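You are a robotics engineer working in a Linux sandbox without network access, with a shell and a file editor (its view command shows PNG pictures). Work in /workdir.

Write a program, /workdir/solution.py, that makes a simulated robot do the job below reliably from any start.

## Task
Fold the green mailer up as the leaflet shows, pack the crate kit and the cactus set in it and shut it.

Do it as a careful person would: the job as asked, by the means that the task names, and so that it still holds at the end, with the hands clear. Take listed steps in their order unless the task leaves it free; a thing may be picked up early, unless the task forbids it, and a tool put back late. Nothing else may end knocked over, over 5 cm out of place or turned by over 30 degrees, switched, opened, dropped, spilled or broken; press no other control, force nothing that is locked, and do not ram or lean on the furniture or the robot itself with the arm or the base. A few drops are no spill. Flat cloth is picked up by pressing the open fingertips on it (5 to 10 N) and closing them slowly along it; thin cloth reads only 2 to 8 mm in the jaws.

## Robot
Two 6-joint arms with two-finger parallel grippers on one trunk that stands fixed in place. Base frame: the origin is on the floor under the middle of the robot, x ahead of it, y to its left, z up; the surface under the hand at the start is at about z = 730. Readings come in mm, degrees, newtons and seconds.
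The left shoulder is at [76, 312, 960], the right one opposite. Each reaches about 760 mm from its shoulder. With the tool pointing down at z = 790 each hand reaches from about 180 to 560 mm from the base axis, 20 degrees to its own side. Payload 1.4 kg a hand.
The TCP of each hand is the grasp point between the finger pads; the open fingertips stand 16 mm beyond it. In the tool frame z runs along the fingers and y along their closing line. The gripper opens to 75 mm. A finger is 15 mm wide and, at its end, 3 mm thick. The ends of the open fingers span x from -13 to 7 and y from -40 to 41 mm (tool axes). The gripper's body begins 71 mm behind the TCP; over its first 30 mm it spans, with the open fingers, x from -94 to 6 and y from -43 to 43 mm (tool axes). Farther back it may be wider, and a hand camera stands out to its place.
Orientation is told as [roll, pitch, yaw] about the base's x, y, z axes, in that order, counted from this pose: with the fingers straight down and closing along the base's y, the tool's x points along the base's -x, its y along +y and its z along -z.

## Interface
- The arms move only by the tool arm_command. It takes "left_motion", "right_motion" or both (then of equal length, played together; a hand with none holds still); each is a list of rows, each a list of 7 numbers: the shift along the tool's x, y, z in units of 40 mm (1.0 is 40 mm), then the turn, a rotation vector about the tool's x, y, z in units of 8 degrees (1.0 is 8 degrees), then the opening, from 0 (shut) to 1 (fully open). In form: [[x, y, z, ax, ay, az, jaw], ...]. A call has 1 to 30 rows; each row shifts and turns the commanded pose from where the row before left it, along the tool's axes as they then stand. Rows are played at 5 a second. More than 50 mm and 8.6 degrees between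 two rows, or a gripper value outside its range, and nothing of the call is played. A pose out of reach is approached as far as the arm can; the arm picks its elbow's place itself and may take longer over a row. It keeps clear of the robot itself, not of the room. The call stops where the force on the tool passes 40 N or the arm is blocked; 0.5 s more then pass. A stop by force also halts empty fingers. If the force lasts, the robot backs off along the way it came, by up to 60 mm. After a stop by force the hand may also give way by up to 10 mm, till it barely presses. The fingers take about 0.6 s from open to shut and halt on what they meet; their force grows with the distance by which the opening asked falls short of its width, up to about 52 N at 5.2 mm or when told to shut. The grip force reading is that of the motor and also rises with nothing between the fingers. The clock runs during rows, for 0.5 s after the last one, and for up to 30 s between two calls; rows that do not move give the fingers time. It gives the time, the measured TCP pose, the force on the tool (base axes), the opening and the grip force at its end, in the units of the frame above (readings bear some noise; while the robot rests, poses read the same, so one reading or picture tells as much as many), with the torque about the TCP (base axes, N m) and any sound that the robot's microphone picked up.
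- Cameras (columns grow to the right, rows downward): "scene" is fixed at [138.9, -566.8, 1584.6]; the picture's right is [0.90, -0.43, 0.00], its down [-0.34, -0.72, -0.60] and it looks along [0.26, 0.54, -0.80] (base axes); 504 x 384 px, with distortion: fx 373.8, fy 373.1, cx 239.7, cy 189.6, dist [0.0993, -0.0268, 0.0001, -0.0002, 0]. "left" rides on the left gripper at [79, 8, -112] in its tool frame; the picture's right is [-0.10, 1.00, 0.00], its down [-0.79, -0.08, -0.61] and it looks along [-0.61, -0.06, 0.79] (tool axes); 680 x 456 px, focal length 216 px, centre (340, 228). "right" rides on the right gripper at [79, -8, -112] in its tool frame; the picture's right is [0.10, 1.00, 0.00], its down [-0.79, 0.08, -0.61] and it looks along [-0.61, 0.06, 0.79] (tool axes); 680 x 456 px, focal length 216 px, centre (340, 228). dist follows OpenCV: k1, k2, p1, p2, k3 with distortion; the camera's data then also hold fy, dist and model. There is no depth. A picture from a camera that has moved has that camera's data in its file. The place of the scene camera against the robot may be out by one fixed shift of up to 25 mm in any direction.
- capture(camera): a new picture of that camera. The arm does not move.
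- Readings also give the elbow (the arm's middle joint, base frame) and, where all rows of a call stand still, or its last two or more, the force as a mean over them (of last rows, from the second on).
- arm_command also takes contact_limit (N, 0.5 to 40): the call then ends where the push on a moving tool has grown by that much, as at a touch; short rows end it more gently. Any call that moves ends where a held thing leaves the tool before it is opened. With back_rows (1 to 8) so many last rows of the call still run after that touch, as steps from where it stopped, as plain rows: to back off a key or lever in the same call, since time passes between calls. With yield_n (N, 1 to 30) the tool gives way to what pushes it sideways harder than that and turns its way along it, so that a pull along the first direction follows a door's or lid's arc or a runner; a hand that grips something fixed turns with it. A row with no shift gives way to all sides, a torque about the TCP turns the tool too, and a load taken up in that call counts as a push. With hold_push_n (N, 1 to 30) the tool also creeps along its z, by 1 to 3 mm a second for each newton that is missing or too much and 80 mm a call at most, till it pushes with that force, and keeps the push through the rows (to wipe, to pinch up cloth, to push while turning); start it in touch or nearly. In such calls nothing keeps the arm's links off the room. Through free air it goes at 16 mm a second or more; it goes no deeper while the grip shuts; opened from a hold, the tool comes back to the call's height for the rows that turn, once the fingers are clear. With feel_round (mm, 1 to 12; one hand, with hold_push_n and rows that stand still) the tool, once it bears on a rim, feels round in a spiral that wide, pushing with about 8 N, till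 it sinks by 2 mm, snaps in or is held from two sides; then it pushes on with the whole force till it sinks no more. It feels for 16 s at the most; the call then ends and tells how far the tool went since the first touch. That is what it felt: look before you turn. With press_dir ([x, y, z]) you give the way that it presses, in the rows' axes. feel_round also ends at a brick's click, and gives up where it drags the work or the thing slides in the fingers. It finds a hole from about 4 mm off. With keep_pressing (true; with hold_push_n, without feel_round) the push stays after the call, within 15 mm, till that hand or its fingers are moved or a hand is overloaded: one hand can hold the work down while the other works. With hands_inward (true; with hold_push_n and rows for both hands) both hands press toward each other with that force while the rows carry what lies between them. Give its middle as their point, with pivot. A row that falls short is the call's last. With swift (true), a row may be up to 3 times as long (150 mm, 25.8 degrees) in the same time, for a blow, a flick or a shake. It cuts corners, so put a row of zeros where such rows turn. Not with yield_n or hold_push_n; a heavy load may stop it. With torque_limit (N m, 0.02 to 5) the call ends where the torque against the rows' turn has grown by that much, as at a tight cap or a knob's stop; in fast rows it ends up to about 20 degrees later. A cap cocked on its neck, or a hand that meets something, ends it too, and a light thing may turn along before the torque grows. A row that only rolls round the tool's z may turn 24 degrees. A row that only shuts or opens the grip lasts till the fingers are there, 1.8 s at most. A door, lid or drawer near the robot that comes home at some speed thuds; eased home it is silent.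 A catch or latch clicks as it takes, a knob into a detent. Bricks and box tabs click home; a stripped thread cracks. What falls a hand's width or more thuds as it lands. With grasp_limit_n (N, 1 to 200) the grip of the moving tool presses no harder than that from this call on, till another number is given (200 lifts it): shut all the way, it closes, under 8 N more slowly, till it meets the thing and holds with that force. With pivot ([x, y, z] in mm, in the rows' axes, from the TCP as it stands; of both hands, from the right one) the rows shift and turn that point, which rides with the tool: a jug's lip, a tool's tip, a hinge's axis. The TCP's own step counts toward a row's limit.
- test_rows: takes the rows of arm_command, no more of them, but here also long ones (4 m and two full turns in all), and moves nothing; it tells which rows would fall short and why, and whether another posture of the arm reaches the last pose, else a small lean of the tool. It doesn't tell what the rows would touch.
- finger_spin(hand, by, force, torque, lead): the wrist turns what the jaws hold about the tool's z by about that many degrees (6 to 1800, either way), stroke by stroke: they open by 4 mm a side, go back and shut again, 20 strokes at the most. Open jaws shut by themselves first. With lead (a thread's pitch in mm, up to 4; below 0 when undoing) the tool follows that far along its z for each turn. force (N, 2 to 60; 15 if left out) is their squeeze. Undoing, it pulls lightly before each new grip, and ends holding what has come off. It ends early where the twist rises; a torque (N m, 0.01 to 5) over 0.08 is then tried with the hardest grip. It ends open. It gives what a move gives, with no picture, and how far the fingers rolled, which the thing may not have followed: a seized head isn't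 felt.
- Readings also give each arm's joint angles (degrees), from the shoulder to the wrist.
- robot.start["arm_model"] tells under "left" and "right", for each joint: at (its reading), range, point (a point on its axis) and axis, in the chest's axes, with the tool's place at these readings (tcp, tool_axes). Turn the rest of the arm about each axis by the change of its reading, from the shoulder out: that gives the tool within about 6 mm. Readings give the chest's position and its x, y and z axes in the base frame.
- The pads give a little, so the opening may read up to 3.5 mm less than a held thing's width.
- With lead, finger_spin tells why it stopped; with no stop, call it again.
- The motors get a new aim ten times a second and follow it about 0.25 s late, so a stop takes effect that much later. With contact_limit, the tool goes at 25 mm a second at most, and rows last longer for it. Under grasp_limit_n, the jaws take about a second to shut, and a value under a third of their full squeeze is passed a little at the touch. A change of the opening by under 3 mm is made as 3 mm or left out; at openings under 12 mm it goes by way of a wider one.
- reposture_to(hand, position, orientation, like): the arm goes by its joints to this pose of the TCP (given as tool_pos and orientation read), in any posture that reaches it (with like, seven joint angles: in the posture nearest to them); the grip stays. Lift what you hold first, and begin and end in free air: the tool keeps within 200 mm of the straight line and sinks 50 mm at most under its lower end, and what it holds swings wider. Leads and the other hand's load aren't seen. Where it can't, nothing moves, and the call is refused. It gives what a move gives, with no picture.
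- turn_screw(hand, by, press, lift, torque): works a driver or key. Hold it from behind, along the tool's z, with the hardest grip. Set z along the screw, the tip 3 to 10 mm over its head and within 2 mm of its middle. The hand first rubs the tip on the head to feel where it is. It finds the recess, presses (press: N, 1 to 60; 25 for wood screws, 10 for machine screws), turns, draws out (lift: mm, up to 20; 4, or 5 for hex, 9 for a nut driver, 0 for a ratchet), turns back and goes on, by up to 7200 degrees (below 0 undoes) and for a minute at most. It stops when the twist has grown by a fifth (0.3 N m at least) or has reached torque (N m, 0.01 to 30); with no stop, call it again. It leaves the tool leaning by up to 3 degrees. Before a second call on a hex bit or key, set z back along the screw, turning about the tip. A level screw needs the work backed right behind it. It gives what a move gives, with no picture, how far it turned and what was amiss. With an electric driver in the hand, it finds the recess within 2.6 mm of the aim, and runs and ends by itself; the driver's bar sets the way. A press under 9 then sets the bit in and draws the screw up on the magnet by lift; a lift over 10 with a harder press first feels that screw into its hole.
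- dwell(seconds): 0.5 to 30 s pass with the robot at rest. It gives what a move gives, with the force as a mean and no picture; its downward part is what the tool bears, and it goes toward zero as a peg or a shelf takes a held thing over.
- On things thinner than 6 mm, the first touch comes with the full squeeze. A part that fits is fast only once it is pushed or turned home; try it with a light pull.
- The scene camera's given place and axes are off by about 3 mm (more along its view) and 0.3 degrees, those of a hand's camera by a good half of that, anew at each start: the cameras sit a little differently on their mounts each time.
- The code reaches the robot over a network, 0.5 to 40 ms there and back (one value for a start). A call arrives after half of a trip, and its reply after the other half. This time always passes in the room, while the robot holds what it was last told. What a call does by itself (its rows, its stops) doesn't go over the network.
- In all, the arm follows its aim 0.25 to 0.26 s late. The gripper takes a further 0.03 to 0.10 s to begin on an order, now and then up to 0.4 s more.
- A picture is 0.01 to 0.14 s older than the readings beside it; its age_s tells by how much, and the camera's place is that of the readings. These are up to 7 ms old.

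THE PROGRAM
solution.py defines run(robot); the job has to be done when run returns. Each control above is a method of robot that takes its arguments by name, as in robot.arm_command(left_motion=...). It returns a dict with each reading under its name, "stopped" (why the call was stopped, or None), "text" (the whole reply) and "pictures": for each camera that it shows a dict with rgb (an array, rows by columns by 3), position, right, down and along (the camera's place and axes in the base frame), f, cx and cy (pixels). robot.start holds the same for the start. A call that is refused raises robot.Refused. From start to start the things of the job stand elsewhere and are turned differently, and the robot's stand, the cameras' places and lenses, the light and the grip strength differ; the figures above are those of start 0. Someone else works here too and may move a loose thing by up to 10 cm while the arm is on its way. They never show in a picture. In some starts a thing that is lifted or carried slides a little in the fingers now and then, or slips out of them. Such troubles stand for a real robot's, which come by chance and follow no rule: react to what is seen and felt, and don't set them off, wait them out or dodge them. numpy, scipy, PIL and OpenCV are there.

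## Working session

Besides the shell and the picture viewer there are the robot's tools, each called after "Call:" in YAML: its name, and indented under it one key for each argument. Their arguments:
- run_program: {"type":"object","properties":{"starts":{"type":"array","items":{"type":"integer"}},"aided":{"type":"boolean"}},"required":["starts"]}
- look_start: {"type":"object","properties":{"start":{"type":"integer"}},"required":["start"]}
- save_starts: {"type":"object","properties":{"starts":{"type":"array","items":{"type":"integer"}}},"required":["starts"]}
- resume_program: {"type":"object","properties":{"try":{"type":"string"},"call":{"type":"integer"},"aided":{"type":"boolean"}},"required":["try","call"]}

Start 0 reads:
t: 0.0
left_tool_pos: [319.3, 538.9, 938.1]
left_orientation: [0.3, 0.4, 0.1]
left_wrist_force: [0.8, 0.1, 1.1]
left_ft_torque: [0.03, 0.01, -0.01]
left_finger_gap: 74.9
left_grasp_force: 0.1
left_joint angles: [-38.0, 25.8, 0.0, 82.3, 71.9, 90.5, -37.9]
left_elbow: [165.9, 383.3, 1198.1]
right_tool_pos: [270.7, -454.1, 985.4]
right_orientation: [-0.6, 0.1, -0.2]
right_wrist_force: [0.0, 0.0, 0.1]
right_ft_torque: [-0.02, -0.02, -0.01]
right_finger_gap: 74.9
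right_grasp_force: 0.1
right_joint angles: [-30.9, 5.4, 0.0, 97.8, 76.6, 90.5, -30.6]
right_elbow: [98.2, -323.0, 1223.0]
chest position: [0.2, -0.0, 959.9]
chest axes: [[1.0, 0.0, 0.0], [0.0, 1.0, 0.0], [0.0, 0.0, 1.0]]
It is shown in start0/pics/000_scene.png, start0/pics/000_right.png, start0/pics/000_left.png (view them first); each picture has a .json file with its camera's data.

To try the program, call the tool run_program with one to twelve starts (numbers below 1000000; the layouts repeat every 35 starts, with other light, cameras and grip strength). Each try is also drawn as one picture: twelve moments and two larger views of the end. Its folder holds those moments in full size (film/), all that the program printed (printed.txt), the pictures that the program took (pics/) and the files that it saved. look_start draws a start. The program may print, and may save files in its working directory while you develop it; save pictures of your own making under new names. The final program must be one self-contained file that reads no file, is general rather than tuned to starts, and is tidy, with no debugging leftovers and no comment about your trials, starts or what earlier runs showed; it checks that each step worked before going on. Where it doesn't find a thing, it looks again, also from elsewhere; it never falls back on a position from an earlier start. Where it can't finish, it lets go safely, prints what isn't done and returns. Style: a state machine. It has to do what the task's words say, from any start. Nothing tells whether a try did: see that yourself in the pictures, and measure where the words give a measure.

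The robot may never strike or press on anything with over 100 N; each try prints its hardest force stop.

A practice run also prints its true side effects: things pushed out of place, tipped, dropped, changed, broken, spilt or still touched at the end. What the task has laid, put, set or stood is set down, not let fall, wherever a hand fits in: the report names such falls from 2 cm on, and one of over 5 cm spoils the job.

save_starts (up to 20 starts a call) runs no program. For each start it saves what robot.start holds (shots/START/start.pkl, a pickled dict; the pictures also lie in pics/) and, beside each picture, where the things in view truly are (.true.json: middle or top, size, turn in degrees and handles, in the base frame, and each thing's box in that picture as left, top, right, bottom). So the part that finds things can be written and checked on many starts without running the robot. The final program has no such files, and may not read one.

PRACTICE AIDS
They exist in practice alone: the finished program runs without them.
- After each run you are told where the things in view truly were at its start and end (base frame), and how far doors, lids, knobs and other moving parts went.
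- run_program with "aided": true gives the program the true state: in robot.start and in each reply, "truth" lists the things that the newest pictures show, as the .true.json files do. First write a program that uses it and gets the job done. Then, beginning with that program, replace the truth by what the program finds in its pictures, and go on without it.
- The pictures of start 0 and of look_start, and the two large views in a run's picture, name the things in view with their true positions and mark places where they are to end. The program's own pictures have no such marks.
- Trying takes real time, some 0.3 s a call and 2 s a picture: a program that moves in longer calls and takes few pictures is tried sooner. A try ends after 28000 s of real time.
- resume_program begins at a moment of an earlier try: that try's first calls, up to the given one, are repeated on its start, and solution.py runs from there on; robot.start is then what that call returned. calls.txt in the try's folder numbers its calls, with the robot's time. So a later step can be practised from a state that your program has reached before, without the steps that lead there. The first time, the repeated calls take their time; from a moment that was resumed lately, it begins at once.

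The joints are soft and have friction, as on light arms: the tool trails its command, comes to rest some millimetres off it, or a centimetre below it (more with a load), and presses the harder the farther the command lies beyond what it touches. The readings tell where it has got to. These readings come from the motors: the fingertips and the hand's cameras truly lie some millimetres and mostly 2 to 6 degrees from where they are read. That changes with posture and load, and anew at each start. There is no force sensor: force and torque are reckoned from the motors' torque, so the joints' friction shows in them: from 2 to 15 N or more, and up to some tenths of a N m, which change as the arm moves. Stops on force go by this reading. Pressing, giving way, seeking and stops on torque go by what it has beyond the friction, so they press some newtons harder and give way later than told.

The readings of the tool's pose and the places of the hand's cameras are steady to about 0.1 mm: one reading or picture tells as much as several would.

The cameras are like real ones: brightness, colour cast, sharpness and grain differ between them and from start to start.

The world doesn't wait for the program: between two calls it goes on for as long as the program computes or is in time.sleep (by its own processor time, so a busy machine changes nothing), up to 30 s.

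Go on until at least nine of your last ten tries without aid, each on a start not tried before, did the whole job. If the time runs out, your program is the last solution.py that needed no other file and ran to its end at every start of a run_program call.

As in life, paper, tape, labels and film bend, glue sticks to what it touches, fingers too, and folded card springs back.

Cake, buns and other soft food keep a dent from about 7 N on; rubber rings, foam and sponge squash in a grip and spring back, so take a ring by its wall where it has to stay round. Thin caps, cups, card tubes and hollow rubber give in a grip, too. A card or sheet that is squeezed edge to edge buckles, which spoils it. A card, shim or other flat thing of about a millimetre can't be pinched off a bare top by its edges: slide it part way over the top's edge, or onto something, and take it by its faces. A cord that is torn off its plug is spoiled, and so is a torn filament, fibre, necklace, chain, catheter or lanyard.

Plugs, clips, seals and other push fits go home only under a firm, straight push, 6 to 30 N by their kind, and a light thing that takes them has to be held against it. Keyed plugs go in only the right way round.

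```bash
cd /workdir; ls -laR . | head -50; cat start0/pics/*.json; nproc; free -g; python3 -c "import cv2, scipy, numpy; print(cv2.__version__, scipy.__version__, numpy.__version__)"; pip list 2>/dev/null
```

```text
.:
total 16
drwxr-xr-x  4 agent agent 4096 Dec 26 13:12 .
drwxr-xr-x 22 root  root  4096 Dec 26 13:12 ..
drwxr-xr-x  2 agent agent 4096 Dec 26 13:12 pics
drwxr-xr-x  3 agent agent 4096 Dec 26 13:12 start0

./pics:
total 8
drwxr-xr-x 2 agent agent 4096 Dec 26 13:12 .
drwxr-xr-x 4 agent agent 4096 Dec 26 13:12 ..

./start0:
total 12
drwxr-xr-x 3 agent agent 4096 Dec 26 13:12 .
drwxr-xr-x 4 agent agent 4096 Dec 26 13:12 ..
drwxr-xr-x 2 agent agent 4096 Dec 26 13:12 pics

./start0/pics:
total 1152
drwxr-xr-x 2 agent agent   4096 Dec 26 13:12 .
drwxr-xr-x 3 agent agent   4096 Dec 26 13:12 ..
-rw-r--r-- 1 agent agent    195 Jan  1  1970 000_left.json
-rw-r--r-- 1 agent agent 356636 Jan  1  1970 000_left.png
-rw-r--r-- 1 agent agent    194 Jan  1  1970 000_right.json
-rw-r--r-- 1 agent agent 518119 Jan  1  1970 000_right.png
-rw-r--r-- 1 agent agent    276 Jan  1  1970 000_scene.json
-rw-r--r-- 1 agent agent 276092 Jan  1  1970 000_scene.png
{"position": [240.9, 545.4, 1050.7], "right": [0.0941, 0.9955, 0.0058], "down": [0.791, -0.0782, 0.6068], "along": [0.6046, -0.0525, -0.7948], "f": 215.8, "cx": 340.0, "cy": 228.0, "age_s": 0.02}{"position": [192.4, -460.1, 1098.4], "right": [-0.0947, 0.9955, -0.009], "down": [0.7883, 0.0806, 0.61], "along": [0.608, 0.0506, -0.7924], "f": 215.8, "cx": 340.0, "cy": 228.0, "age_s": 0.023}{"position": [138.9, -566.8, 1584.6], "right": [0.9038, -0.4279, 0.0], "down": [-0.3429, -0.7244, -0.5981], "along": [0.2559, 0.5405, -0.8015], "f": 373.8, "cx": 239.7, "cy": 189.6, "fy": 373.1, "dist": [0.0993, -0.0268, 0.0001, -0.0002, 0], "model":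 "radial", "age_s": 0.093}2
               total        used        free      shared  buff/cache   available
Mem:               3           0           3           0           0           3
Swap:              0           0           0
4.12.0 1.16.1 2.3.5
```

View /workdir/start0/pics/000_scene.png

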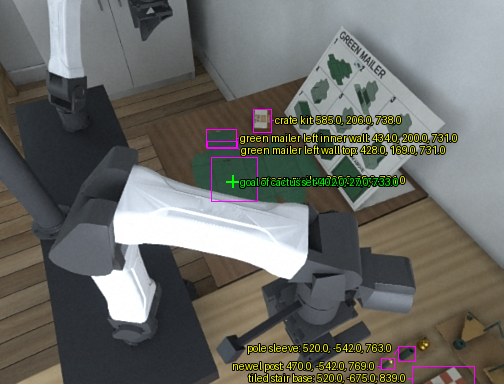

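View /workdir/start0/pics/000_right.png

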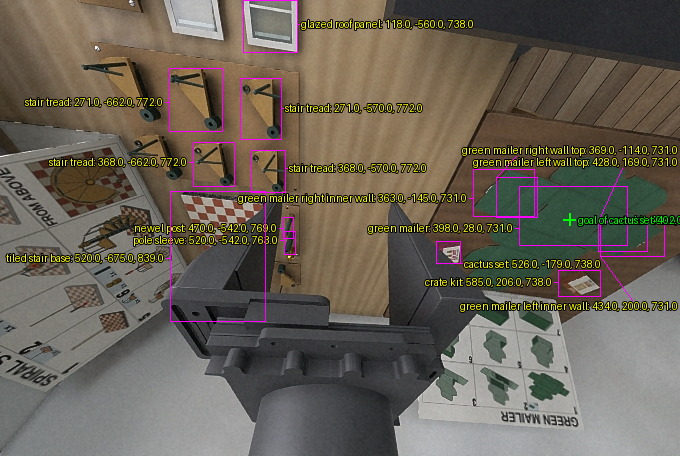

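View /workdir/start0/pics/000_left.png

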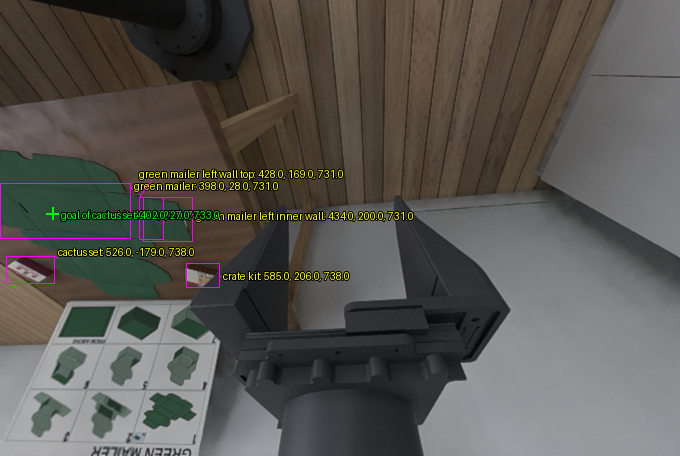

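Call:
save_starts:
  starts: [0,1,2,3,4,5,6,7,8,9,10,11,12,13,14,15,16,17,18,19]

```text
shots/0: start.pkl, pics/000_scene.true.json, pics/000_right.true.json, pics/000_left.true.json
shots/1: start.pkl, pics/000_scene.true.json, pics/000_right.true.json, pics/000_left.true.json
shots/2: start.pkl, pics/000_scene.true.json, pics/000_right.true.json, pics/000_left.true.json
shots/3: start.pkl, pics/000_scene.true.json, pics/000_right.true.json, pics/000_left.true.json
shots/4: start.pkl, pics/000_scene.true.json, pics/000_right.true.json, pics/000_left.true.json
shots/5: start.pkl, pics/000_scene.true.json, pics/000_right.true.json, pics/000_left.true.json
shots/6: start.pkl, pics/000_scene.true.json, pics/000_right.true.json, pics/000_left.true.json
shots/7: start.pkl, pics/000_scene.true.json, pics/000_right.true.json, pics/000_left.true.json
shots/8: start.pkl, pics/000_scene.true.json, pics/000_right.true.json, pics/000_left.true.json
shots/9: start.pkl, pics/000_scene.true.json, pics/000_right.true.json, pics/000_left.true.json
shots/10: start.pkl, pics/000_scene.true.json, pics/000_right.true.json, pics/000_left.true.json
shots/11: start.pkl, pics/000_scene.true.json, pics/000_right.true.json, pics/000_left.true.json
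shots/12: start.pkl, pics/000_scene.true.json, pics/000_right.true.json, pics/000_left.true.json
shots/13: start.pkl, pics/000_scene.true.json, pics/000_right.true.json, pics/000_left.true.json
shots/14: start.pkl, pics/000_scene.true.json, pics/000_right.true.json, pics/000_left.true.json
shots/15: start.pkl, pics/000_scene.true.json, pics/000_right.true.json, pics/000_left.true.json
shots/16: start.pkl, pics/000_scene.true.json, pics/000_right.true.json, pics/000_left.true.json
shots/17: start.pkl, pics/000_scene.true.json, pics/000_right.true.json, pics/000_left.true.json
shots/18: start.pkl, pics/000_scene.true.json, pics/000_right.true.json, pics/000_left.true.json
shots/19: start.pkl, pics/000_scene.true.json, pics/000_right.true.json, pics/000_left.true.json
```

```bash
cd /workdir; ls -R shots/0; cat shots/0/pics/000_scene.true.json; echo; cat shots/0/pics/000_right.true.json | head -c 5000; echo; python3 -c "
import pickle
s=pickle.load(open('shots/0/start.pkl','rb'))
for k,v in s.items():
    if k=='pictures':
        for c,p in v.items(): print(c,{a:(b if a!='rgb' else b.shape) for a,b in p.items()})
    else: print(k,':',v)
"
```

```text
shots/0:
pics
start.pkl

shots/0/pics:
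000_left.json
000_left.png
000_left.true.json
000_right.json
000_right.png
000_right.true.json
000_scene.json
000_scene.png
000_scene.true.json
{"time_s": 0.0, "things": [{"name": "green mailer", "centre": [398.0, 28.0, 731.0], "size": [166.0, 97.0, 3.0], "yaw": -102.0, "tilt": 0, "foot_top_z": [730.0, 733.0], "box": [211, 157, 257, 201]}, {"name": "crate kit", "centre": [585.0, 206.0, 738.0], "size": [84.0, 52.0, 17.0], "yaw": -118.0, "tilt": 0, "foot_top_z": [730.0, 747.0], "box": [253, 109, 271, 132]}, {"name": "green mailer inside", "top": [402.0, 27.0, 733.0], "size": [122.0, 70.0], "yaw": -102.0}, {"name": "cactus set", "centre": [526.0, -179.0, 738.0], "size": [56.0, 46.0, 17.0], "yaw": -158.0, "tilt": 0, "foot_top_z": [730.0, 747.0]}, {"name": "stair tread", "centre": [271.0, -570.0, 772.0], "size": [77.0, 65.0, 73.0], "yaw": -180.0, "tilt": 0, "foot_top_z": [735.0, 808.0]}, {"name": "stair tread", "centre": [368.0, -570.0, 772.0], "size": [77.0, 65.0, 73.0], "yaw": -180.0, "tilt": 0, "foot_top_z": [735.0, 808.0]}, {"name": "newel post", "centre": [470.0, -542.0, 769.0], "size": [9.0, 9.0, 68.0], "yaw": 180.0, "tilt": 0, "foot_top_z": [735.0, 803.0], "box": [381, 358, 394, 369]}, {"name": "glazed roof panel", "centre": [118.0, -560.0, 738.0], "size": [164.0, 62.0, 17.0], "yaw": 180.0, "tilt": 0, "foot_top_z": [730.0, 747.0]}, {"name": "stair tread", "centre": [271.0, -662.0, 772.0], "size": [77.0, 65.0, 73.0], "yaw": -180.0, "tilt": 0, "foot_top_z": [735.0, 808.0]}, {"name": "stair tread", "centre": [368.0, -662.0, 772.0], "size": [77.0, 65.0, 73.0], "yaw": -180.0, "tilt": 0, "foot_top_z": [735.0, 808.0]}, {"name": "pole sleeve", "centre": [520.0, -542.0, 763.0], "size": [13.0, 13.0, 56.0], "yaw": 180.0, "tilt": 0, "foot_top_z": [735.0, 791.0], "box": [398, 346,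 415, 361]}, {"name": "green mailer left inner wall", "centre": [434.0, 200.0, 731.0], "handles": [[438.0, 221.0, 731.0]], "moves": "turns", "axis": [0.98, -0.2, 0.0], "pivot": [429.0, 173.0, 731.0], "now": -0.0, "shut_open": [90.0, 0.0], "box": [206, 129, 236, 147]}, {"name": "tiled stair base", "centre": [520.0, -675.0, 839.0], "size": [156.0, 156.0, 218.0], "yaw": 180.0, "tilt": 0, "foot_top_z": [730.0, 948.0], "box": [412, 366, 474, 393]}, {"name": "green mailer right inner wall", "centre": [363.0, -145.0, 731.0], "handles": [[358.0, -166.0, 731.0]], "moves": "turns", "axis": [-0.98, 0.2, 0.0], "pivot": [368.0, -117.0, 731.0], "now": -0.0, "shut_open": [90.0, 0.0]}, {"name": "green mailer left wall top", "centre": [428.0, 169.0, 731.0], "moves": "turns", "axis": [0.98, -0.2, 0.0], "pivot": [427.0, 166.0, 731.0], "now": -0.0, "shut_open": [90.0, 0.0], "box": [207, 141, 237, 148]}, {"name": "green mailer right wall top", "centre": [369.0, -114.0, 731.0], "moves": "turns", "axis": [-0.98, 0.2, 0.0], "pivot": [370.0, -111.0, 731.0], "now": -0.0, "shut_open": [90.0, 0.0]}]}
{"time_s": 0.0, "things": [{"name": "green mailer", "centre": [398.0, 28.0, 731.0], "size": [166.0, 97.0, 3.0], "yaw": -102.0, "tilt": 0, "foot_top_z": [730.0, 733.0], "box": [519, 186, 627, 245]}, {"name": "crate kit", "centre": [585.0, 206.0, 738.0], "size": [84.0, 52.0, 17.0], "yaw": -118.0, "tilt": 0, "foot_top_z": [730.0, 747.0], "box": [558, 270, 600, 296]}, {"name": "green mailer inside", "top": [402.0, 27.0, 733.0], "size": [122.0, 70.0], "yaw": -102.0}, {"name": "cactus set", "centre": [526.0, -179.0, 738.0], "size": [56.0, 46.0, 17.0], "yaw": -158.0, "tilt": 0, "foot_top_z": [730.0, 747.0], "box": [436, 241, 460, 263]}, {"name": "stair tread", "centre": [271.0, -570.0, 772.0], "size": [77.0,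 65.0, 73.0], "yaw": -180.0, "tilt": 0, "foot_top_z": [735.0, 808.0], "box": [240, 78, 281, 139]}, {"name": "stair tread", "centre": [368.0, -570.0, 772.0], "size": [77.0, 65.0, 73.0], "yaw": -180.0, "tilt": 0, "foot_top_z": [735.0, 808.0], "box": [251, 150, 285, 192]}, {"name": "newel post", "centre": [470.0, -542.0, 769.0], "size": [9.0, 9.0, 68.0], "yaw": 180.0, "tilt": 0, "foot_top_z": [735.0, 803.0], "box": [283, 217, 293, 238]}, {"name": "glazed roof panel", "centre": [118.0, -560.0, 738.0], "size": [164.0, 62.0, 17.0], "yaw": 180.0, "tilt": 0, "foot_top_z": [730.0, 747.0], "box": [243, 0, 297, 52]}, {"name": "stair tread", "centre": [271.0, -662.0, 772.0], "size": [77.0, 65.0, 73.0], "yaw": -180.0, "tilt": 0, "foot_top_z": [735.0, 808.0], "box": [169, 68, 222, 131]}, {"name": "stair tread", "centre": [368.0, -662.0, 772.0], "size": [77.0, 65.0, 73.0], "yaw": -180.0, "tilt": 0, "foot_top_z": [735.0, 808.0], "box": [193, 142, 234, 186]}, {"name": "pole sleeve", "centre": [520.0, -542.0, 763.0], "size": [13.0, 13.0, 56.0], "yaw": 180.0, "tilt": 0, "foot_top_z": [735.0, 791.0], "box": [284, 231, 295, 254]}, {"name": "green mailer left inner wall", "centre": [434.0, 200.0, 731.0], "handles": [[438.0, 221.0, 731.0]], "moves": "turns", "axis": [0.98, -0.2, 0.0], "pivot": [429.0, 173.0, 731.0], "now": -0.0, "shut_open": [90.0, 0.0], "box": [600, 222, 664, 256]}, {"name": "tiled stair base", "centre": [520.0, -675.0, 839.0], "size": [156.0, 156.0, 218.0], "yaw": 180.0, "tilt": 0, "foot_top_z": [730.0, 948.0], "box": [170, 191, 265, 321]}, {"name": "green mailer right inner wall", "centre": [363.0, -145.0, 731.0], "handles": [[358.0, -166.0, 731.0]], "moves": "turns", "axis": [-0.98, 0.2, 0.0], "pivot": [368.0, -117.0, 731.0], "now": -0.0, "shut_open": [90.0, 0.0], "box": [473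, 169, 534, 216]}, {"name": "green mailer left wall top", "centre": [428.0, 169.0, 731.0], "moves": "turns", "axis": [0.98, -0.2, 0.0], "pivot": [427.0, 166.0, 731.0], "now": -0.0, "shut_open": [90.0, 0.0], "box": [598, 221, 647, 251]}, {"name": "green mailer right wall top", "centre": [369.0, -114.0, 731.0], "moves": "turns", "axis": [-0.98, 0.2, 0.0], "pivot": [370.0, -111.0, 731.0], "now": -0.0, "shut_open": [90.0, 0.0], "box": [496, 177, 537, 217]}]}
stopped : None
text : t: 0.0
left_tool_pos: [319.3, 538.9, 938.1]
left_orientation: [0.3, 0.4, 0.1]
left_wrist_force: [0.8, 0.1, 1.1]
left_ft_torque: [0.03, 0.01, -0.01]
left_finger_gap: 74.9
left_grasp_force: 0.1
left_joint angles: [-38.0, 25.8, 0.0, 82.3, 71.9, 90.5, -37.9]
left_elbow: [165.9, 383.3, 1198.1]
right_tool_pos: [270.7, -454.1, 985.4]
right_orientation: [-0.6, 0.1, -0.2]
right_wrist_force: [0.0, 0.0, 0.1]
right_ft_torque: [-0.02, -0.02, -0.01]
right_finger_gap: 74.9
right_grasp_force: 0.1
right_joint angles: [-30.9, 5.4, 0.0, 97.8, 76.6, 90.5, -30.6]
right_elbow: [98.2, -323.0, 1223.0]
chest position: [0.2, -0.0, 959.9]
chest axes: [[1.0, 0.0, 0.0], [0.0, 1.0, 0.0], [0.0, 0.0, 1.0]]
t : 0.0
left_tool_pos : [319.3, 538.9, 938.1]
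left_orientation : [0.3, 0.4, 0.1]
left_wrist_force : [0.8, 0.1, 1.1]
left_ft_torque : [0.03, 0.01, -0.01]
left_finger_gap : 74.9
left_grasp_force : 0.1
left_joint angles : [-38.0, 25.8, 0.0, 82.3, 71.9, 90.5, -37.9]
left_elbow : [165.9, 383.3, 1198.1]
right_tool_pos : [270.7, -454.1, 985.4]
right_orientation : [-0.6, 0.1, -0.2]
right_wrist_force : [0.0, 0.0, 0.1]
right_ft_torque : [-0.02, -0.02, -0.01]
right_finger_gap : 74.9
right_grasp_force : 0.1
right_joint angles : [-30.9, 5.4, 0.0, 97.8, 76.6, 90.5, -30.6]
right_elbow : [98.2, -323.0, 1223.0]
chest position : [0.2, -0.0, 959.9]
chest axes : [[1.0, 0.0, 0.0], [0.0, 1.0, 0.0], [0.0, 0.0, 1.0]]
scene {'position': array([ 138.9, -566.8, 1584.6]), 'right': array([ 0.9038, -0.4279,  0.    ]), 'down': array([-0.3429, -0.7244, -0.5981]), 'along': array([ 0.2559,  0.5405, -0.8015]), 'f': 373.8, 'cx': 239.7, 'cy': 189.6, 'fy': 373.1, 'dist': array([ 0.0993, -0.0268,  0.0001, -0.0002,  0.    ]), 'model': 'radial', 'age_s': 0.093, 'rgb': (384, 504, 3)}
right {'position': array([ 192.4, -460.1, 1098.4]), 'right': array([-0.0947,  0.9955, -0.009 ]), 'down': array([0.7883, 0.0806, 0.61  ]), 'along': array([ 0.608 ,  0.0506, -0.7924]), 'f': 215.8, 'cx': 340.0, 'cy': 228.0, 'age_s': 0.023, 'rgb': (456, 680, 3)}
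left {'position': array([ 240.9,  545.4, 1050.7]), 'right': array([0.0941, 0.9955, 0.0058]), 'down': array([ 0.791 , -0.0782,  0.6068]), 'along': array([ 0.6046, -0.0525, -0.7948]), 'f': 215.8, 'cx': 340.0, 'cy': 228.0, 'age_s': 0.02, 'rgb': (456, 680, 3)}
arm_model : {'left': {'at': [-38.01, 25.82, 0.0, 82.35, 71.9, 90.49, -37.88], 'range': [[-148.0, 173.0], [-88.0, 118.0], [0.0, 0.0], [2.0, 175.0], [-88.0, 88.0], [2.0, 178.0], [-118.0, 118.0]], 'point': [[60.0, 300.0, -40.9], [75.8, 312.3, 0.0], [75.8, 312.3, 0.0], [166.4, 383.1, 237.6], [364.6, 538.0, 218.2], [395.6, 562.2, 144.2], [364.2, 538.1, 108.9]], 'axis': [[0.0, 0.0, -1.0], [-0.6157, 0.7879, 0.0], [0.0, 0.0, 0.0], [-0.6157, 0.7879, 0.0], [-0.6157, 0.7879, 0.0], [0.7879, 0.6157, -0.0012], [0.0062, -0.0061, 1.0]], 'slides': [False, False, False, False, False, False, False], 'tcp': [319.4, 538.8, -21.8], 'tool_axes': [[-1.0, -0.0022, 0.0062], [-0.0022, 1.0, 0.0061], [-0.0062, 0.0061, -1.0]]}, 'right': {'at': [-30.86, 5.37, 0.0, 97.79, 76.63, 90.53, -30.62], 'range': [[-148.0, 173.0], [-88.0, 118.0], [0.0, 0.0], [2.0, 175.0], [-88.0, 88.0], [2.0, 178.0], [-118.0, 118.0]], 'point': [[60.0, -300.0, -40.9], [77.2, -310.2, 0.0], [77.2, -310.2, 0.0], [98.4, -322.9, 262.8], [314.9, -452.3, 265.5], [349.0, -472.7, 191.6], [315.1, -452.8, 156.2]], 'axis': [[0.0, 0.0, 1.0], [0.5129, 0.8585, 0.0], [0.0, 0.0, 0.0], [0.5129, 0.8585, 0.0], [0.5129, 0.8585, 0.0], [-0.8584, 0.5129, -0.0035], [-0.0017, -0.0098, -1.0]], 'slides': [False, False, False, False, False, False, False], 'tcp': [270.8, -453.9, 25.3], 'tool_axes': [[-1.0, 0.0041, 0.0017], [0.0041, 0.9999, -0.0098], [-0.0017, -0.0098, -1.0]]}}
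```

Call:
save_starts:
  starts: [20,21,22,23,24,25,26,27,28,29,30,31,32,33,34,35,36,70]

```text
shots/20: start.pkl, pics/000_scene.true.json, pics/000_right.true.json, pics/000_left.true.json
shots/21: start.pkl, pics/000_scene.true.json, pics/000_right.true.json, pics/000_left.true.json
shots/22: start.pkl, pics/000_scene.true.json, pics/000_right.true.json, pics/000_left.true.json
shots/23: start.pkl, pics/000_scene.true.json, pics/000_right.true.json, pics/000_left.true.json
shots/24: start.pkl, pics/000_scene.true.json, pics/000_right.true.json, pics/000_left.true.json
shots/25: start.pkl, pics/000_scene.true.json, pics/000_right.true.json, pics/000_left.true.json
shots/26: start.pkl, pics/000_scene.true.json, pics/000_right.true.json, pics/000_left.true.json
shots/27: start.pkl, pics/000_scene.true.json, pics/000_right.true.json, pics/000_left.true.json
shots/28: start.pkl, pics/000_scene.true.json, pics/000_right.true.json, pics/000_left.true.json
shots/29: start.pkl, pics/000_scene.true.json, pics/000_right.true.json, pics/000_left.true.json
shots/30: start.pkl, pics/000_scene.true.json, pics/000_right.true.json, pics/000_left.true.json
shots/31: start.pkl, pics/000_scene.true.json, pics/000_right.true.json, pics/000_left.true.json
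shots/32: start.pkl, pics/000_scene.true.json, pics/000_right.true.json, pics/000_left.true.json
shots/33: start.pkl, pics/000_scene.true.json, pics/000_right.true.json, pics/000_left.true.json
shots/34: start.pkl, pics/000_scene.true.json, pics/000_right.true.json, pics/000_left.true.json
shots/35: start.pkl, pics/000_scene.true.json, pics/000_right.true.json, pics/000_left.true.json
shots/36: start.pkl, pics/000_scene.true.json, pics/000_right.true.json, pics/000_left.true.json
shots/70: start.pkl, pics/000_scene.true.json, pics/000_right.true.json, pics/000_left.true.json
```

```bash
cd /workdir; mkdir -p tmp; cat > tmp/summ.py <<'E'
import json,pickle,os,numpy as np
for i in sorted(int(x) for x in os.listdir('shots')):
    t=json.load(open(f'shots/{i}/pics/000_scene.true.json'))['things']
    s=pickle.load(open(f'shots/{i}/start.pkl','rb'))
    print(i, 'cam',s['pictures']['scene']['position'], 'L',s['left_tool_pos'],'R',s['right_tool_pos'],s['chest position'])
    for x in t:
        if x['name'] in('green mailer','crate kit','cactus set','green mailer inside'):
            print('    ',x['name'],x.get('centre',x.get('top')),x['size'],x['yaw'])
    print('      others:',sorted(set(x['name'] for x in t if not x['name'].startswith('green') and x['name'] not in('crate kit','cactus set'))))
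E
python3 tmp/summ.py
```

```text
0 cam [ 138.9 -566.8 1584.6] L [319.3, 538.9, 938.1] R [270.7, -454.1, 985.4] [0.2, -0.0, 959.9]
     green mailer [398.0, 28.0, 731.0] [166.0, 97.0, 3.0] -102.0
     crate kit [585.0, 206.0, 738.0] [84.0, 52.0, 17.0] -118.0
     green mailer inside [402.0, 27.0, 733.0] [122.0, 70.0] -102.0
     cactus set [526.0, -179.0, 738.0] [56.0, 46.0, 17.0] -158.0
      others: ['glazed roof panel', 'newel post', 'pole sleeve', 'stair tread', 'tiled stair base']
1 cam [ 224.7  232.7 1752.8] L [338.5, 516.8, 944.7] R [350.4, -180.6, 942.4] [-0.1, -0.1, 960.1]
     green mailer [361.0, -5.0, 731.0] [166.0, 97.0, 3.0] -125.0
     crate kit [568.0, 200.0, 738.0] [84.0, 52.0, 17.0] -90.0
     green mailer inside [364.0, -8.0, 733.0] [122.0, 70.0] -125.0
     cactus set [481.0, -277.0, 738.0] [56.0, 46.0, 17.0] 135.0
      others: []
2 cam [ -93.7 -621.7 1879.6] L [253.7, 474.8, 989.3] R [271.0, -451.3, 1001.7] [0.0, -0.1, 960.0]
     green mailer [443.0, 26.0, 731.0] [166.0, 97.0, 3.0] -115.0
     crate kit [622.0, 243.0, 738.0] [84.0, 52.0, 17.0] 77.0
     green mailer inside [446.0, 24.0, 733.0] [122.0, 70.0] -115.0
     cactus set [684.0, -174.0, 738.0] [56.0, 46.0, 17.0] -35.0
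      others: ['glazed roof panel', 'newel post', 'pole sleeve', 'stair tread']
3 cam [ 115.3 -459.4 1676.6] L [351.4, 497.2, 942.3] R [245.0, -483.3, 1012.7] [-0.0, -0.2, 960.0]
     green mailer [449.0, -58.0, 731.0] [166.0, 97.0, 3.0] -84.0
     crate kit [608.0, 138.0, 738.0] [84.0, 52.0, 17.0] 19.0
     green mailer inside [453.0, -57.0, 733.0] [122.0, 70.0] -84.0
     cactus set [638.0, -236.0, 738.0] [56.0, 46.0, 17.0] 127.0
      others: ['glazed roof panel', 'stair tread']
4 cam [  60.4 -856.5 1520.1] L [270.1, 451.4, 1003.2] R [298.7, -146.2, 1013.0] [0.1, 0.1, 959.8]
     green mailer [452.0, -44.0, 731.0] [166.0, 97.0, 3.0] -61.0
     crate kit [653.0, 164.0, 738.0] [84.0, 52.0, 17.0] 130.0
     green mailer inside [455.0, -42.0, 733.0] [122.0, 70.0] -61.0
     cactus set [657.0, -172.0, 738.0] [56.0, 46.0, 17.0] 145.0
      others: []
5 cam [ 199.5 -137.4 1823.1] L [279.9, 441.1, 969.5] R [300.8, -552.5, 943.5] [0.1, -0.1, 960.0]
     green mailer [412.0, -54.0, 731.0] [166.0, 97.0, 3.0] -120.0
     crate kit [555.0, 184.0, 738.0] [84.0, 52.0, 17.0] -76.0
     green mailer inside [415.0, -56.0, 733.0] [122.0, 70.0] -120.0
     cactus set [547.0, -283.0, 738.0] [56.0, 46.0, 17.0] 68.0
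      others: ['glazed roof panel', 'newel post', 'pole sleeve', 'stair tread', 'tiled stair base']
6 cam [ 196.7  482.5 1646.7] L [290.3, 421.8, 990.6] R [229.6, -500.2, 979.2] [-0.0, 0.1, 959.9]
     green mailer [443.0, -99.0, 731.0] [166.0, 97.0, 3.0] -96.0
     crate kit [440.0, 183.0, 738.0] [84.0, 52.0, 17.0] -35.0
     green mailer inside [447.0, -99.0, 733.0] [122.0, 70.0] -96.0
     cactus set [578.0, -343.0, 738.0] [56.0, 46.0, 17.0] -81.0
      others: ['glazed roof panel', 'newel post', 'pole sleeve', 'stair tread']
7 cam [ -20.4 -662.5 1926.7] L [285.1, 566.6, 942.8] R [364.9, -477.9, 937.0] [0.1, -0.0, 959.8]
     green mailer [442.0, 100.0, 731.0] [166.0, 97.0, 3.0] -95.0
     crate kit [583.0, 282.0, 738.0] [84.0, 52.0, 17.0] 94.0
     green mailer inside [446.0, 100.0, 733.0] [122.0, 70.0] -95.0
     cactus set [508.0, -162.0, 738.0] [56.0, 46.0, 17.0] -85.0
      others: ['newel post', 'pole sleeve', 'stair tread', 'tiled stair base']
8 cam [  59.1 -953.3 1484.7] L [365.2, 147.3, 942.2] R [299.0, -147.0, 984.4] [-0.0, 0.0, 959.9]
     green mailer [391.0, -53.0, 731.0] [166.0, 97.0, 3.0] -84.0
     crate kit [632.0, 112.0, 738.0] [84.0, 52.0, 17.0] -25.0
     green mailer inside [395.0, -53.0, 733.0] [122.0, 70.0] -84.0
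     cactus set [614.0, -187.0, 738.0] [56.0, 46.0, 17.0] -83.0
      others: []
9 cam [ 201.3 -904.8 1535.7] L [365.0, 466.1, 942.5] R [330.0, -216.3, 942.3] [-0.0, -0.1, 960.1]
     green mailer [449.0, -135.0, 731.0] [166.0, 97.0, 3.0] -58.0
     crate kit [593.0, 117.0, 738.0] [84.0, 52.0, 17.0] -174.0
     green mailer inside [453.0, -132.0, 733.0] [122.0, 70.0] -58.0
     cactus set [641.0, -234.0, 738.0] [56.0, 46.0, 17.0] -157.0
      others: []
10 cam [ -14.7 1117.  1120.4] L [282.9, 426.7, 971.1] R [288.2, -565.2, 944.0] [-0.1, 0.1, 960.0]
     green mailer [444.0, -80.0, 731.0] [166.0, 97.0, 3.0] -71.0
     crate kit [647.0, 142.0, 738.0] [84.0, 52.0, 17.0] -100.0
     green mailer inside [447.0, -79.0, 733.0] [122.0, 70.0] -71.0
     cactus set [683.0, -336.0, 738.0] [56.0, 46.0, 17.0] -42.0
      others: ['glazed roof panel', 'newel post', 'pole sleeve', 'stair tread']
11 cam [ 201.3 -593.4 1565.7] L [254.5, 468.5, 1011.6] R [268.1, -453.2, 1002.5] [0.1, -0.1, 959.9]
     green mailer [293.0, 33.0, 731.0] [166.0, 97.0, 3.0] -122.0
     crate kit [509.0, 171.0, 738.0] [84.0, 52.0, 17.0] 69.0
     green mailer inside [297.0, 31.0, 733.0] [122.0, 70.0] -122.0
     cactus set [426.0, -194.0, 738.0] [56.0, 46.0, 17.0] 145.0
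      others: ['glazed roof panel', 'newel post', 'pole sleeve', 'stair tread', 'tiled stair base']
12 cam [   8.6  695.5 1811. ] L [326.8, 222.6, 941.8] R [285.4, -428.9, 969.0] [-0.1, -0.0, 960.1]
     green mailer [406.0, 101.0, 731.0] [166.0, 97.0, 3.0] -117.0
     crate kit [637.0, 270.0, 738.0] [84.0, 52.0, 17.0] -64.0
     green mailer inside [409.0, 99.0, 733.0] [122.0, 70.0] -117.0
     cactus set [568.0, -182.0, 738.0] [56.0, 46.0, 17.0] 94.0
      others: ['glazed roof panel', 'stair tread']
13 cam [ -42.2  477.3 1586.9] L [365.6, 464.4, 944.4] R [226.0, -500.5, 1017.5] [0.1, -0.2, 960.1]
     green mailer [400.0, -78.0, 731.0] [166.0, 97.0, 3.0] 134.0
     crate kit [519.0, 83.0, 738.0] [84.0, 52.0, 17.0] -59.0
     green mailer inside [397.0, -81.0, 733.0] [122.0, 70.0] 134.0
     cactus set [518.0, -307.0, 738.0] [56.0, 46.0, 17.0] 137.0
      others: ['glazed roof panel', 'newel post', 'pole sleeve', 'stair tread']
14 cam [ 132.5  733.8 1724.2] L [358.7, 159.4, 943.1] R [321.7, -527.8, 944.5] [-0.1, 0.1, 960.0]
     green mailer [493.0, -40.0, 731.0] [166.0, 97.0, 3.0] 68.0
     crate kit [666.0, 205.0, 738.0] [84.0, 52.0, 17.0] -74.0
     green mailer inside [489.0, -39.0, 733.0] [122.0, 70.0] 68.0
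     cactus set [659.0, -141.0, 738.0] [56.0, 46.0, 17.0] 91.0
      others: ['glazed roof panel', 'stair tread']
15 cam [ 113.1 -537.6 1637.3] L [338.5, 203.6, 979.1] R [337.4, -510.5, 942.4] [-0.0, -0.1, 960.0]
     green mailer [427.0, 21.0, 731.0] [166.0, 97.0, 3.0] -83.0
     crate kit [537.0, 230.0, 738.0] [84.0, 52.0, 17.0] -137.0
     green mailer inside [431.0, 22.0, 733.0] [122.0, 70.0] -83.0
     cactus set [555.0, -182.0, 738.0] [56.0, 46.0, 17.0] -70.0
      others: ['glazed roof panel', 'newel post', 'pole sleeve', 'stair tread']
16 cam [  32.2 -481.4 1589.5] L [321.4, 529.8, 944.3] R [265.1, -455.1, 968.1] [0.0, 0.2, 960.1]
     green mailer [411.0, 11.0, 731.0] [166.0, 97.0, 3.0] -76.0
     crate kit [570.0, 222.0, 738.0] [84.0, 52.0, 17.0] -178.0
     green mailer inside [415.0, 12.0, 733.0] [122.0, 70.0] -76.0
     cactus set [568.0, -193.0, 738.0] [56.0, 46.0, 17.0] -172.0
      others: ['glazed roof panel', 'pole sleeve', 'stair tread', 'tiled stair base']
17 cam [  15.  -454.6 1669.1] L [270.6, 456.8, 1008.1] R [318.6, -536.2, 943.3] [0.1, 0.0, 960.0]
     green mailer [341.0, -25.0, 731.0] [166.0, 97.0, 3.0] -77.0
     crate kit [565.0, 171.0, 738.0] [84.0, 52.0, 17.0] 52.0
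     green mailer inside [345.0, -24.0, 733.0] [122.0, 70.0] -77.0
     cactus set [531.0, -179.0, 738.0] [56.0, 46.0, 17.0] -28.0
      others: ['stair tread', 'tiled stair base']
18 cam [ 205.4 -552.8 1652.8] L [312.5, 541.9, 943.8] R [340.3, -506.1, 944.5] [-0.1, 0.2, 959.9]
     green mailer [440.0, 29.0, 731.0] [166.0, 97.0, 3.0] -99.0
     crate kit [577.0, 248.0, 738.0] [84.0, 52.0, 17.0] 100.0
     green mailer inside [444.0, 29.0, 733.0] [122.0, 70.0] -99.0
     cactus set [637.0, -172.0, 738.0] [56.0, 46.0, 17.0] 64.0
      others: ['glazed roof panel', 'newel post', 'pole sleeve', 'stair tread', 'tiled stair base']
19 cam [ 141.   387.2 1711. ] L [345.8, 500.5, 943.4] R [346.4, -191.7, 969.3] [0.1, -0.0, 960.0]
     green mailer [299.0, -12.0, 731.0] [166.0, 97.0, 3.0] -99.0
     crate kit [488.0, 153.0, 738.0] [84.0, 52.0, 17.0] -3.0
     green mailer inside [303.0, -13.0, 733.0] [122.0, 70.0] -99.0
     cactus set [467.0, -278.0, 738.0] [56.0, 46.0, 17.0] 51.0
      others: []
20 cam [ 392.8  562.2 1502.9] L [272.4, 192.7, 1021.3] R [360.5, -479.7, 944.5] [-0.1, -0.1, 960.1]
     green mailer [442.0, 99.0, 731.0] [166.0, 97.0, 3.0] -106.0
     crate kit [644.0, 243.0, 738.0] [84.0, 52.0, 17.0] 33.0
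     green mailer inside [446.0, 97.0, 733.0] [122.0, 70.0] -106.0
     cactus set [553.0, -125.0, 738.0] [56.0, 46.0, 17.0] -32.0
      others: ['glazed roof panel', 'newel post', 'pole sleeve', 'stair tread']
21 cam [-377.2 1620.2 1930.1] L [342.9, 274.3, 941.6] R [361.4, -471.8, 943.4] [0.1, -0.1, 960.1]
     green mailer [418.0, 107.0, 731.0] [166.0, 97.0, 3.0] -109.0
     crate kit [601.0, 269.0, 738.0] [84.0, 52.0, 17.0] -19.0
     green mailer inside [422.0, 106.0, 733.0] [122.0, 70.0] -109.0
     cactus set [461.0, -168.0, 738.0] [56.0, 46.0, 17.0] -22.0
      others: ['newel post', 'pole sleeve', 'stair tread']
22 cam [  12.3  455.6 1654.1] L [333.2, 523.4, 943.0] R [260.0, -467.0, 976.7] [-0.0, -0.0, 960.0]
     green mailer [345.0, -1.0, 731.0] [166.0, 97.0, 3.0] -64.0
     crate kit [581.0, 203.0, 738.0] [84.0, 52.0, 17.0] -126.0
     green mailer inside [348.0, 1.0, 733.0] [122.0, 70.0] -64.0
     cactus set [460.0, -235.0, 738.0] [56.0, 46.0, 17.0] -122.0
      others: ['glazed roof panel', 'newel post', 'pole sleeve', 'stair tread', 'tiled stair base']
23 cam [ 197.3 -729.3 1199.7] L [377.4, 448.7, 942.7] R [285.1, -272.7, 975.5] [-0.1, 0.0, 960.0]
     green mailer [424.0, -139.0, 731.0] [166.0, 97.0, 3.0] -90.0
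     crate kit [615.0, 75.0, 738.0] [84.0, 52.0, 17.0] -151.0
     green mailer inside [428.0, -139.0, 733.0] [122.0, 70.0] -90.0
     cactus set [581.0, -321.0, 738.0] [56.0, 46.0, 17.0] -12.0
      others: []
24 cam [  60.3 -157.  1775. ] L [292.7, 415.9, 989.2] R [273.5, -575.9, 944.3] [-0.1, -0.0, 960.0]
     green mailer [364.0, -79.0, 731.0] [166.0, 97.0, 3.0] -121.0
     crate kit [576.0, 78.0, 738.0] [84.0, 52.0, 17.0] 38.0
     green mailer inside [367.0, -81.0, 733.0] [122.0, 70.0] -121.0
     cactus set [508.0, -313.0, 738.0] [56.0, 46.0, 17.0] -12.0
      others: ['glazed roof panel', 'pole sleeve', 'stair tread', 'tiled stair base']
25 cam [ 210.1 -290.6 1799.4] L [328.7, 526.9, 943.9] R [327.7, -525.4, 942.9] [0.1, -0.0, 960.0]
     green mailer [423.0, 25.0, 731.0] [166.0, 97.0, 3.0] -101.0
     crate kit [629.0, 183.0, 738.0] [84.0, 52.0, 17.0] 130.0
     green mailer inside [427.0, 25.0, 733.0] [122.0, 70.0] -101.0
     cactus set [503.0, -256.0, 738.0] [56.0, 46.0, 17.0] 67.0
      others: ['glazed roof panel', 'pole sleeve', 'stair tread', 'tiled stair base']
26 cam [ 190.   531.1 1584. ] L [293.5, 415.1, 973.8] R [273.6, -576.2, 943.8] [-0.0, -0.0, 960.0]
     green mailer [336.0, -109.0, 731.0] [166.0, 97.0, 3.0] -97.0
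     crate kit [513.0, 135.0, 738.0] [84.0, 52.0, 17.0] -6.0
     green mailer inside [340.0, -109.0, 733.0] [122.0, 70.0] -97.0
     cactus set [548.0, -271.0, 738.0] [56.0, 46.0, 17.0] 165.0
      others: ['glazed roof panel', 'newel post', 'pole sleeve', 'stair tread', 'tiled stair base']
27 cam [ 169.7 -785.3 1868.4] L [313.3, 112.6, 990.4] R [237.6, -490.5, 971.4] [0.0, -0.1, 960.1]
     green mailer [484.0, -73.0, 731.0] [166.0, 97.0, 3.0] -99.0
     crate kit [679.0, 102.0, 738.0] [84.0, 52.0, 17.0] -72.0
     green mailer inside [488.0, -74.0, 733.0] [122.0, 70.0] -99.0
     cactus set [666.0, -272.0, 738.0] [56.0, 46.0, 17.0] 115.0
      others: ['glazed roof panel', 'stair tread']
28 cam [ 190.4 -718.7 1572.2] L [362.4, 476.1, 943.6] R [285.8, -569.7, 943.2] [-0.1, 0.0, 960.0]
     green mailer [347.0, -73.0, 731.0] [166.0, 97.0, 3.0] -106.0
     crate kit [595.0, 110.0, 738.0] [84.0, 52.0, 17.0] 3.0
     green mailer inside [351.0, -74.0, 733.0] [122.0, 70.0] -106.0
     cactus set [608.0, -281.0, 738.0] [56.0, 46.0, 17.0] -20.0
      others: ['glazed roof panel', 'newel post', 'pole sleeve', 'stair tread', 'tiled stair base']
29 cam [ 228.8 -563.4 1664.2] L [260.0, 462.7, 968.0] R [327.7, -521.8, 942.8] [-0.1, -0.1, 959.9]
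     green mailer [391.0, 10.0, 731.0] [166.0, 97.0, 3.0] -104.0
     crate kit [567.0, 199.0, 738.0] [84.0, 52.0, 17.0] 80.0
     green mailer inside [395.0, 9.0, 733.0] [122.0, 70.0] -104.0
     cactus set [598.0, -213.0, 738.0] [56.0, 46.0, 17.0] 21.0
      others: ['glazed roof panel', 'newel post', 'pole sleeve', 'stair tread', 'tiled stair base']
30 cam [ 123.9  -72.6 1775.8] L [231.4, 494.4, 973.7] R [288.5, -426.0, 990.6] [-0.1, 0.1, 960.0]
     green mailer [325.0, 86.0, 731.0] [166.0, 97.0, 3.0] -118.0
     crate kit [525.0, 231.0, 738.0] [84.0, 52.0, 17.0] -117.0
     green mailer inside [328.0, 84.0, 733.0] [122.0, 70.0] -118.0
     cactus set [413.0, -152.0, 738.0] [56.0, 46.0, 17.0] 164.0
      others: ['newel post', 'stair tread', 'tiled stair base']
31 cam [ 247.2  585.  1649.5] L [239.1, 492.6, 964.8] R [282.3, -434.4, 962.7] [0.0, 0.1, 960.1]
     green mailer [473.0, 62.0, 731.0] [166.0, 97.0, 3.0] -75.0
     crate kit [626.0, 297.0, 738.0] [84.0, 52.0, 17.0] 90.0
     green mailer inside [477.0, 63.0, 733.0] [122.0, 70.0] -75.0
     cactus set [695.0, -102.0, 738.0] [56.0, 46.0, 17.0] 46.0
      others: ['glazed roof panel', 'newel post', 'pole sleeve', 'stair tread', 'tiled stair base']
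32 cam [ 226.1  559.  1626. ] L [261.2, 466.8, 967.6] R [265.8, -461.7, 1014.8] [0.1, 0.0, 959.9]
     green mailer [409.0, -1.0, 731.0] [166.0, 97.0, 3.0] -105.0
     crate kit [604.0, 239.0, 738.0] [84.0, 52.0, 17.0] -54.0
     green mailer inside [412.0, -2.0, 733.0] [122.0, 70.0] -105.0
     cactus set [657.0, -204.0, 738.0] [56.0, 46.0, 17.0] -27.0
      others: ['glazed roof panel', 'newel post', 'pole sleeve', 'stair tread']
33 cam [ 272.1  586.5 1599.5] L [370.3, 456.3, 942.3] R [268.9, -578.5, 944.3] [0.1, -0.0, 959.9]
     green mailer [395.0, -97.0, 731.0] [166.0, 97.0, 3.0] -110.0
     crate kit [612.0, 54.0, 738.0] [84.0, 52.0, 17.0] 92.0
     green mailer inside [398.0, -98.0, 733.0] [122.0, 70.0] -110.0
     cactus set [549.0, -311.0, 738.0] [56.0, 46.0, 17.0] 84.0
      others: ['glazed roof panel', 'newel post', 'pole sleeve', 'stair tread', 'tiled stair base']
34 cam [ 233.6  553.7 1457. ] L [351.6, 180.3, 941.7] R [280.8, -430.8, 965.3] [0.1, 0.1, 960.1]
     green mailer [372.0, 53.0, 731.0] [166.0, 97.0, 3.0] -61.0
     crate kit [451.0, 270.0, 738.0] [84.0, 52.0, 17.0] -177.0
     green mailer inside [376.0, 55.0, 733.0] [122.0, 70.0] -61.0
     cactus set [582.0, -120.0, 738.0] [56.0, 46.0, 17.0] -104.0
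      others: ['stair tread']
35 cam [  62.2 -109.2 1712.5] L [384.3, 210.0, 942.9] R [271.7, -455.2, 1005.9] [0.1, -0.2, 960.1]
     green mailer [398.0, 28.0, 731.0] [166.0, 97.0, 3.0] -102.0
     crate kit [585.0, 206.0, 738.0] [84.0, 52.0, 17.0] -118.0
     green mailer inside [402.0, 27.0, 733.0] [122.0, 70.0] -102.0
     cactus set [526.0, -179.0, 738.0] [56.0, 46.0, 17.0] -158.0
      others: ['glazed roof panel', 'newel post', 'stair tread']
36 cam [ 130.6 -510.4 1640.9] L [341.2, 517.1, 942.7] R [256.1, -472.6, 977.0] [0.0, 0.0, 959.9]
     green mailer [361.0, -5.0, 731.0] [166.0, 97.0, 3.0] -125.0
     crate kit [568.0, 200.0, 738.0] [84.0, 52.0, 17.0] -90.0
     green mailer inside [364.0, -8.0, 733.0] [122.0, 70.0] -125.0
     cactus set [481.0, -277.0, 738.0] [56.0, 46.0, 17.0] 135.0
      others: ['glazed roof panel', 'newel post', 'pole sleeve', 'stair tread']
70 cam [-216.4 -623.1 1868.1] L [317.7, 538.2, 942.7] R [337.5, -510.9, 942.8] [0.1, -0.2, 960.0]
     green mailer [398.0, 28.0, 731.0] [166.0, 97.0, 3.0] -102.0
     crate kit [585.0, 206.0, 738.0] [84.0, 52.0, 17.0] -118.0
     green mailer inside [402.0, 27.0, 733.0] [122.0, 70.0] -102.0
     cactus set [526.0, -179.0, 738.0] [56.0, 46.0, 17.0] -158.0
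      others: ['newel post', 'pole sleeve', 'stair landing', 'stair tread', 'tiled stair base']
```

```bash
cd /workdir; cat > tmp/mont.py <<'E'
import pickle,numpy as np,cv2,sys
def mont(ids,cam,name,cols=4,scale=1):
    ims=[]
    for i in ids:
        s=pickle.load(open(f'shots/{i}/start.pkl','rb'))
        im=s['pictures'][cam]['rgb'][:,:,::-1].copy()
        im=cv2.resize(im,None,fx=scale,fy=scale,interpolation=cv2.INTER_AREA)
        cv2.putText(im,str(i),(5,20),0,0.7,(0,255,255),2)
        ims.append(im)
    while len(ims)%cols: ims.append(ims[0]*0)
    cv2.imwrite(name,np.vstack([np.hstack(ims[k:k+cols]) for k in range(0,len(ims),cols)]))
mont(range(1,13),'scene','tmp/m1.png')
mont(range(13,25),'scene','tmp/m2.png')
E
python3 tmp/mont.py
```

```text
(no output)
```

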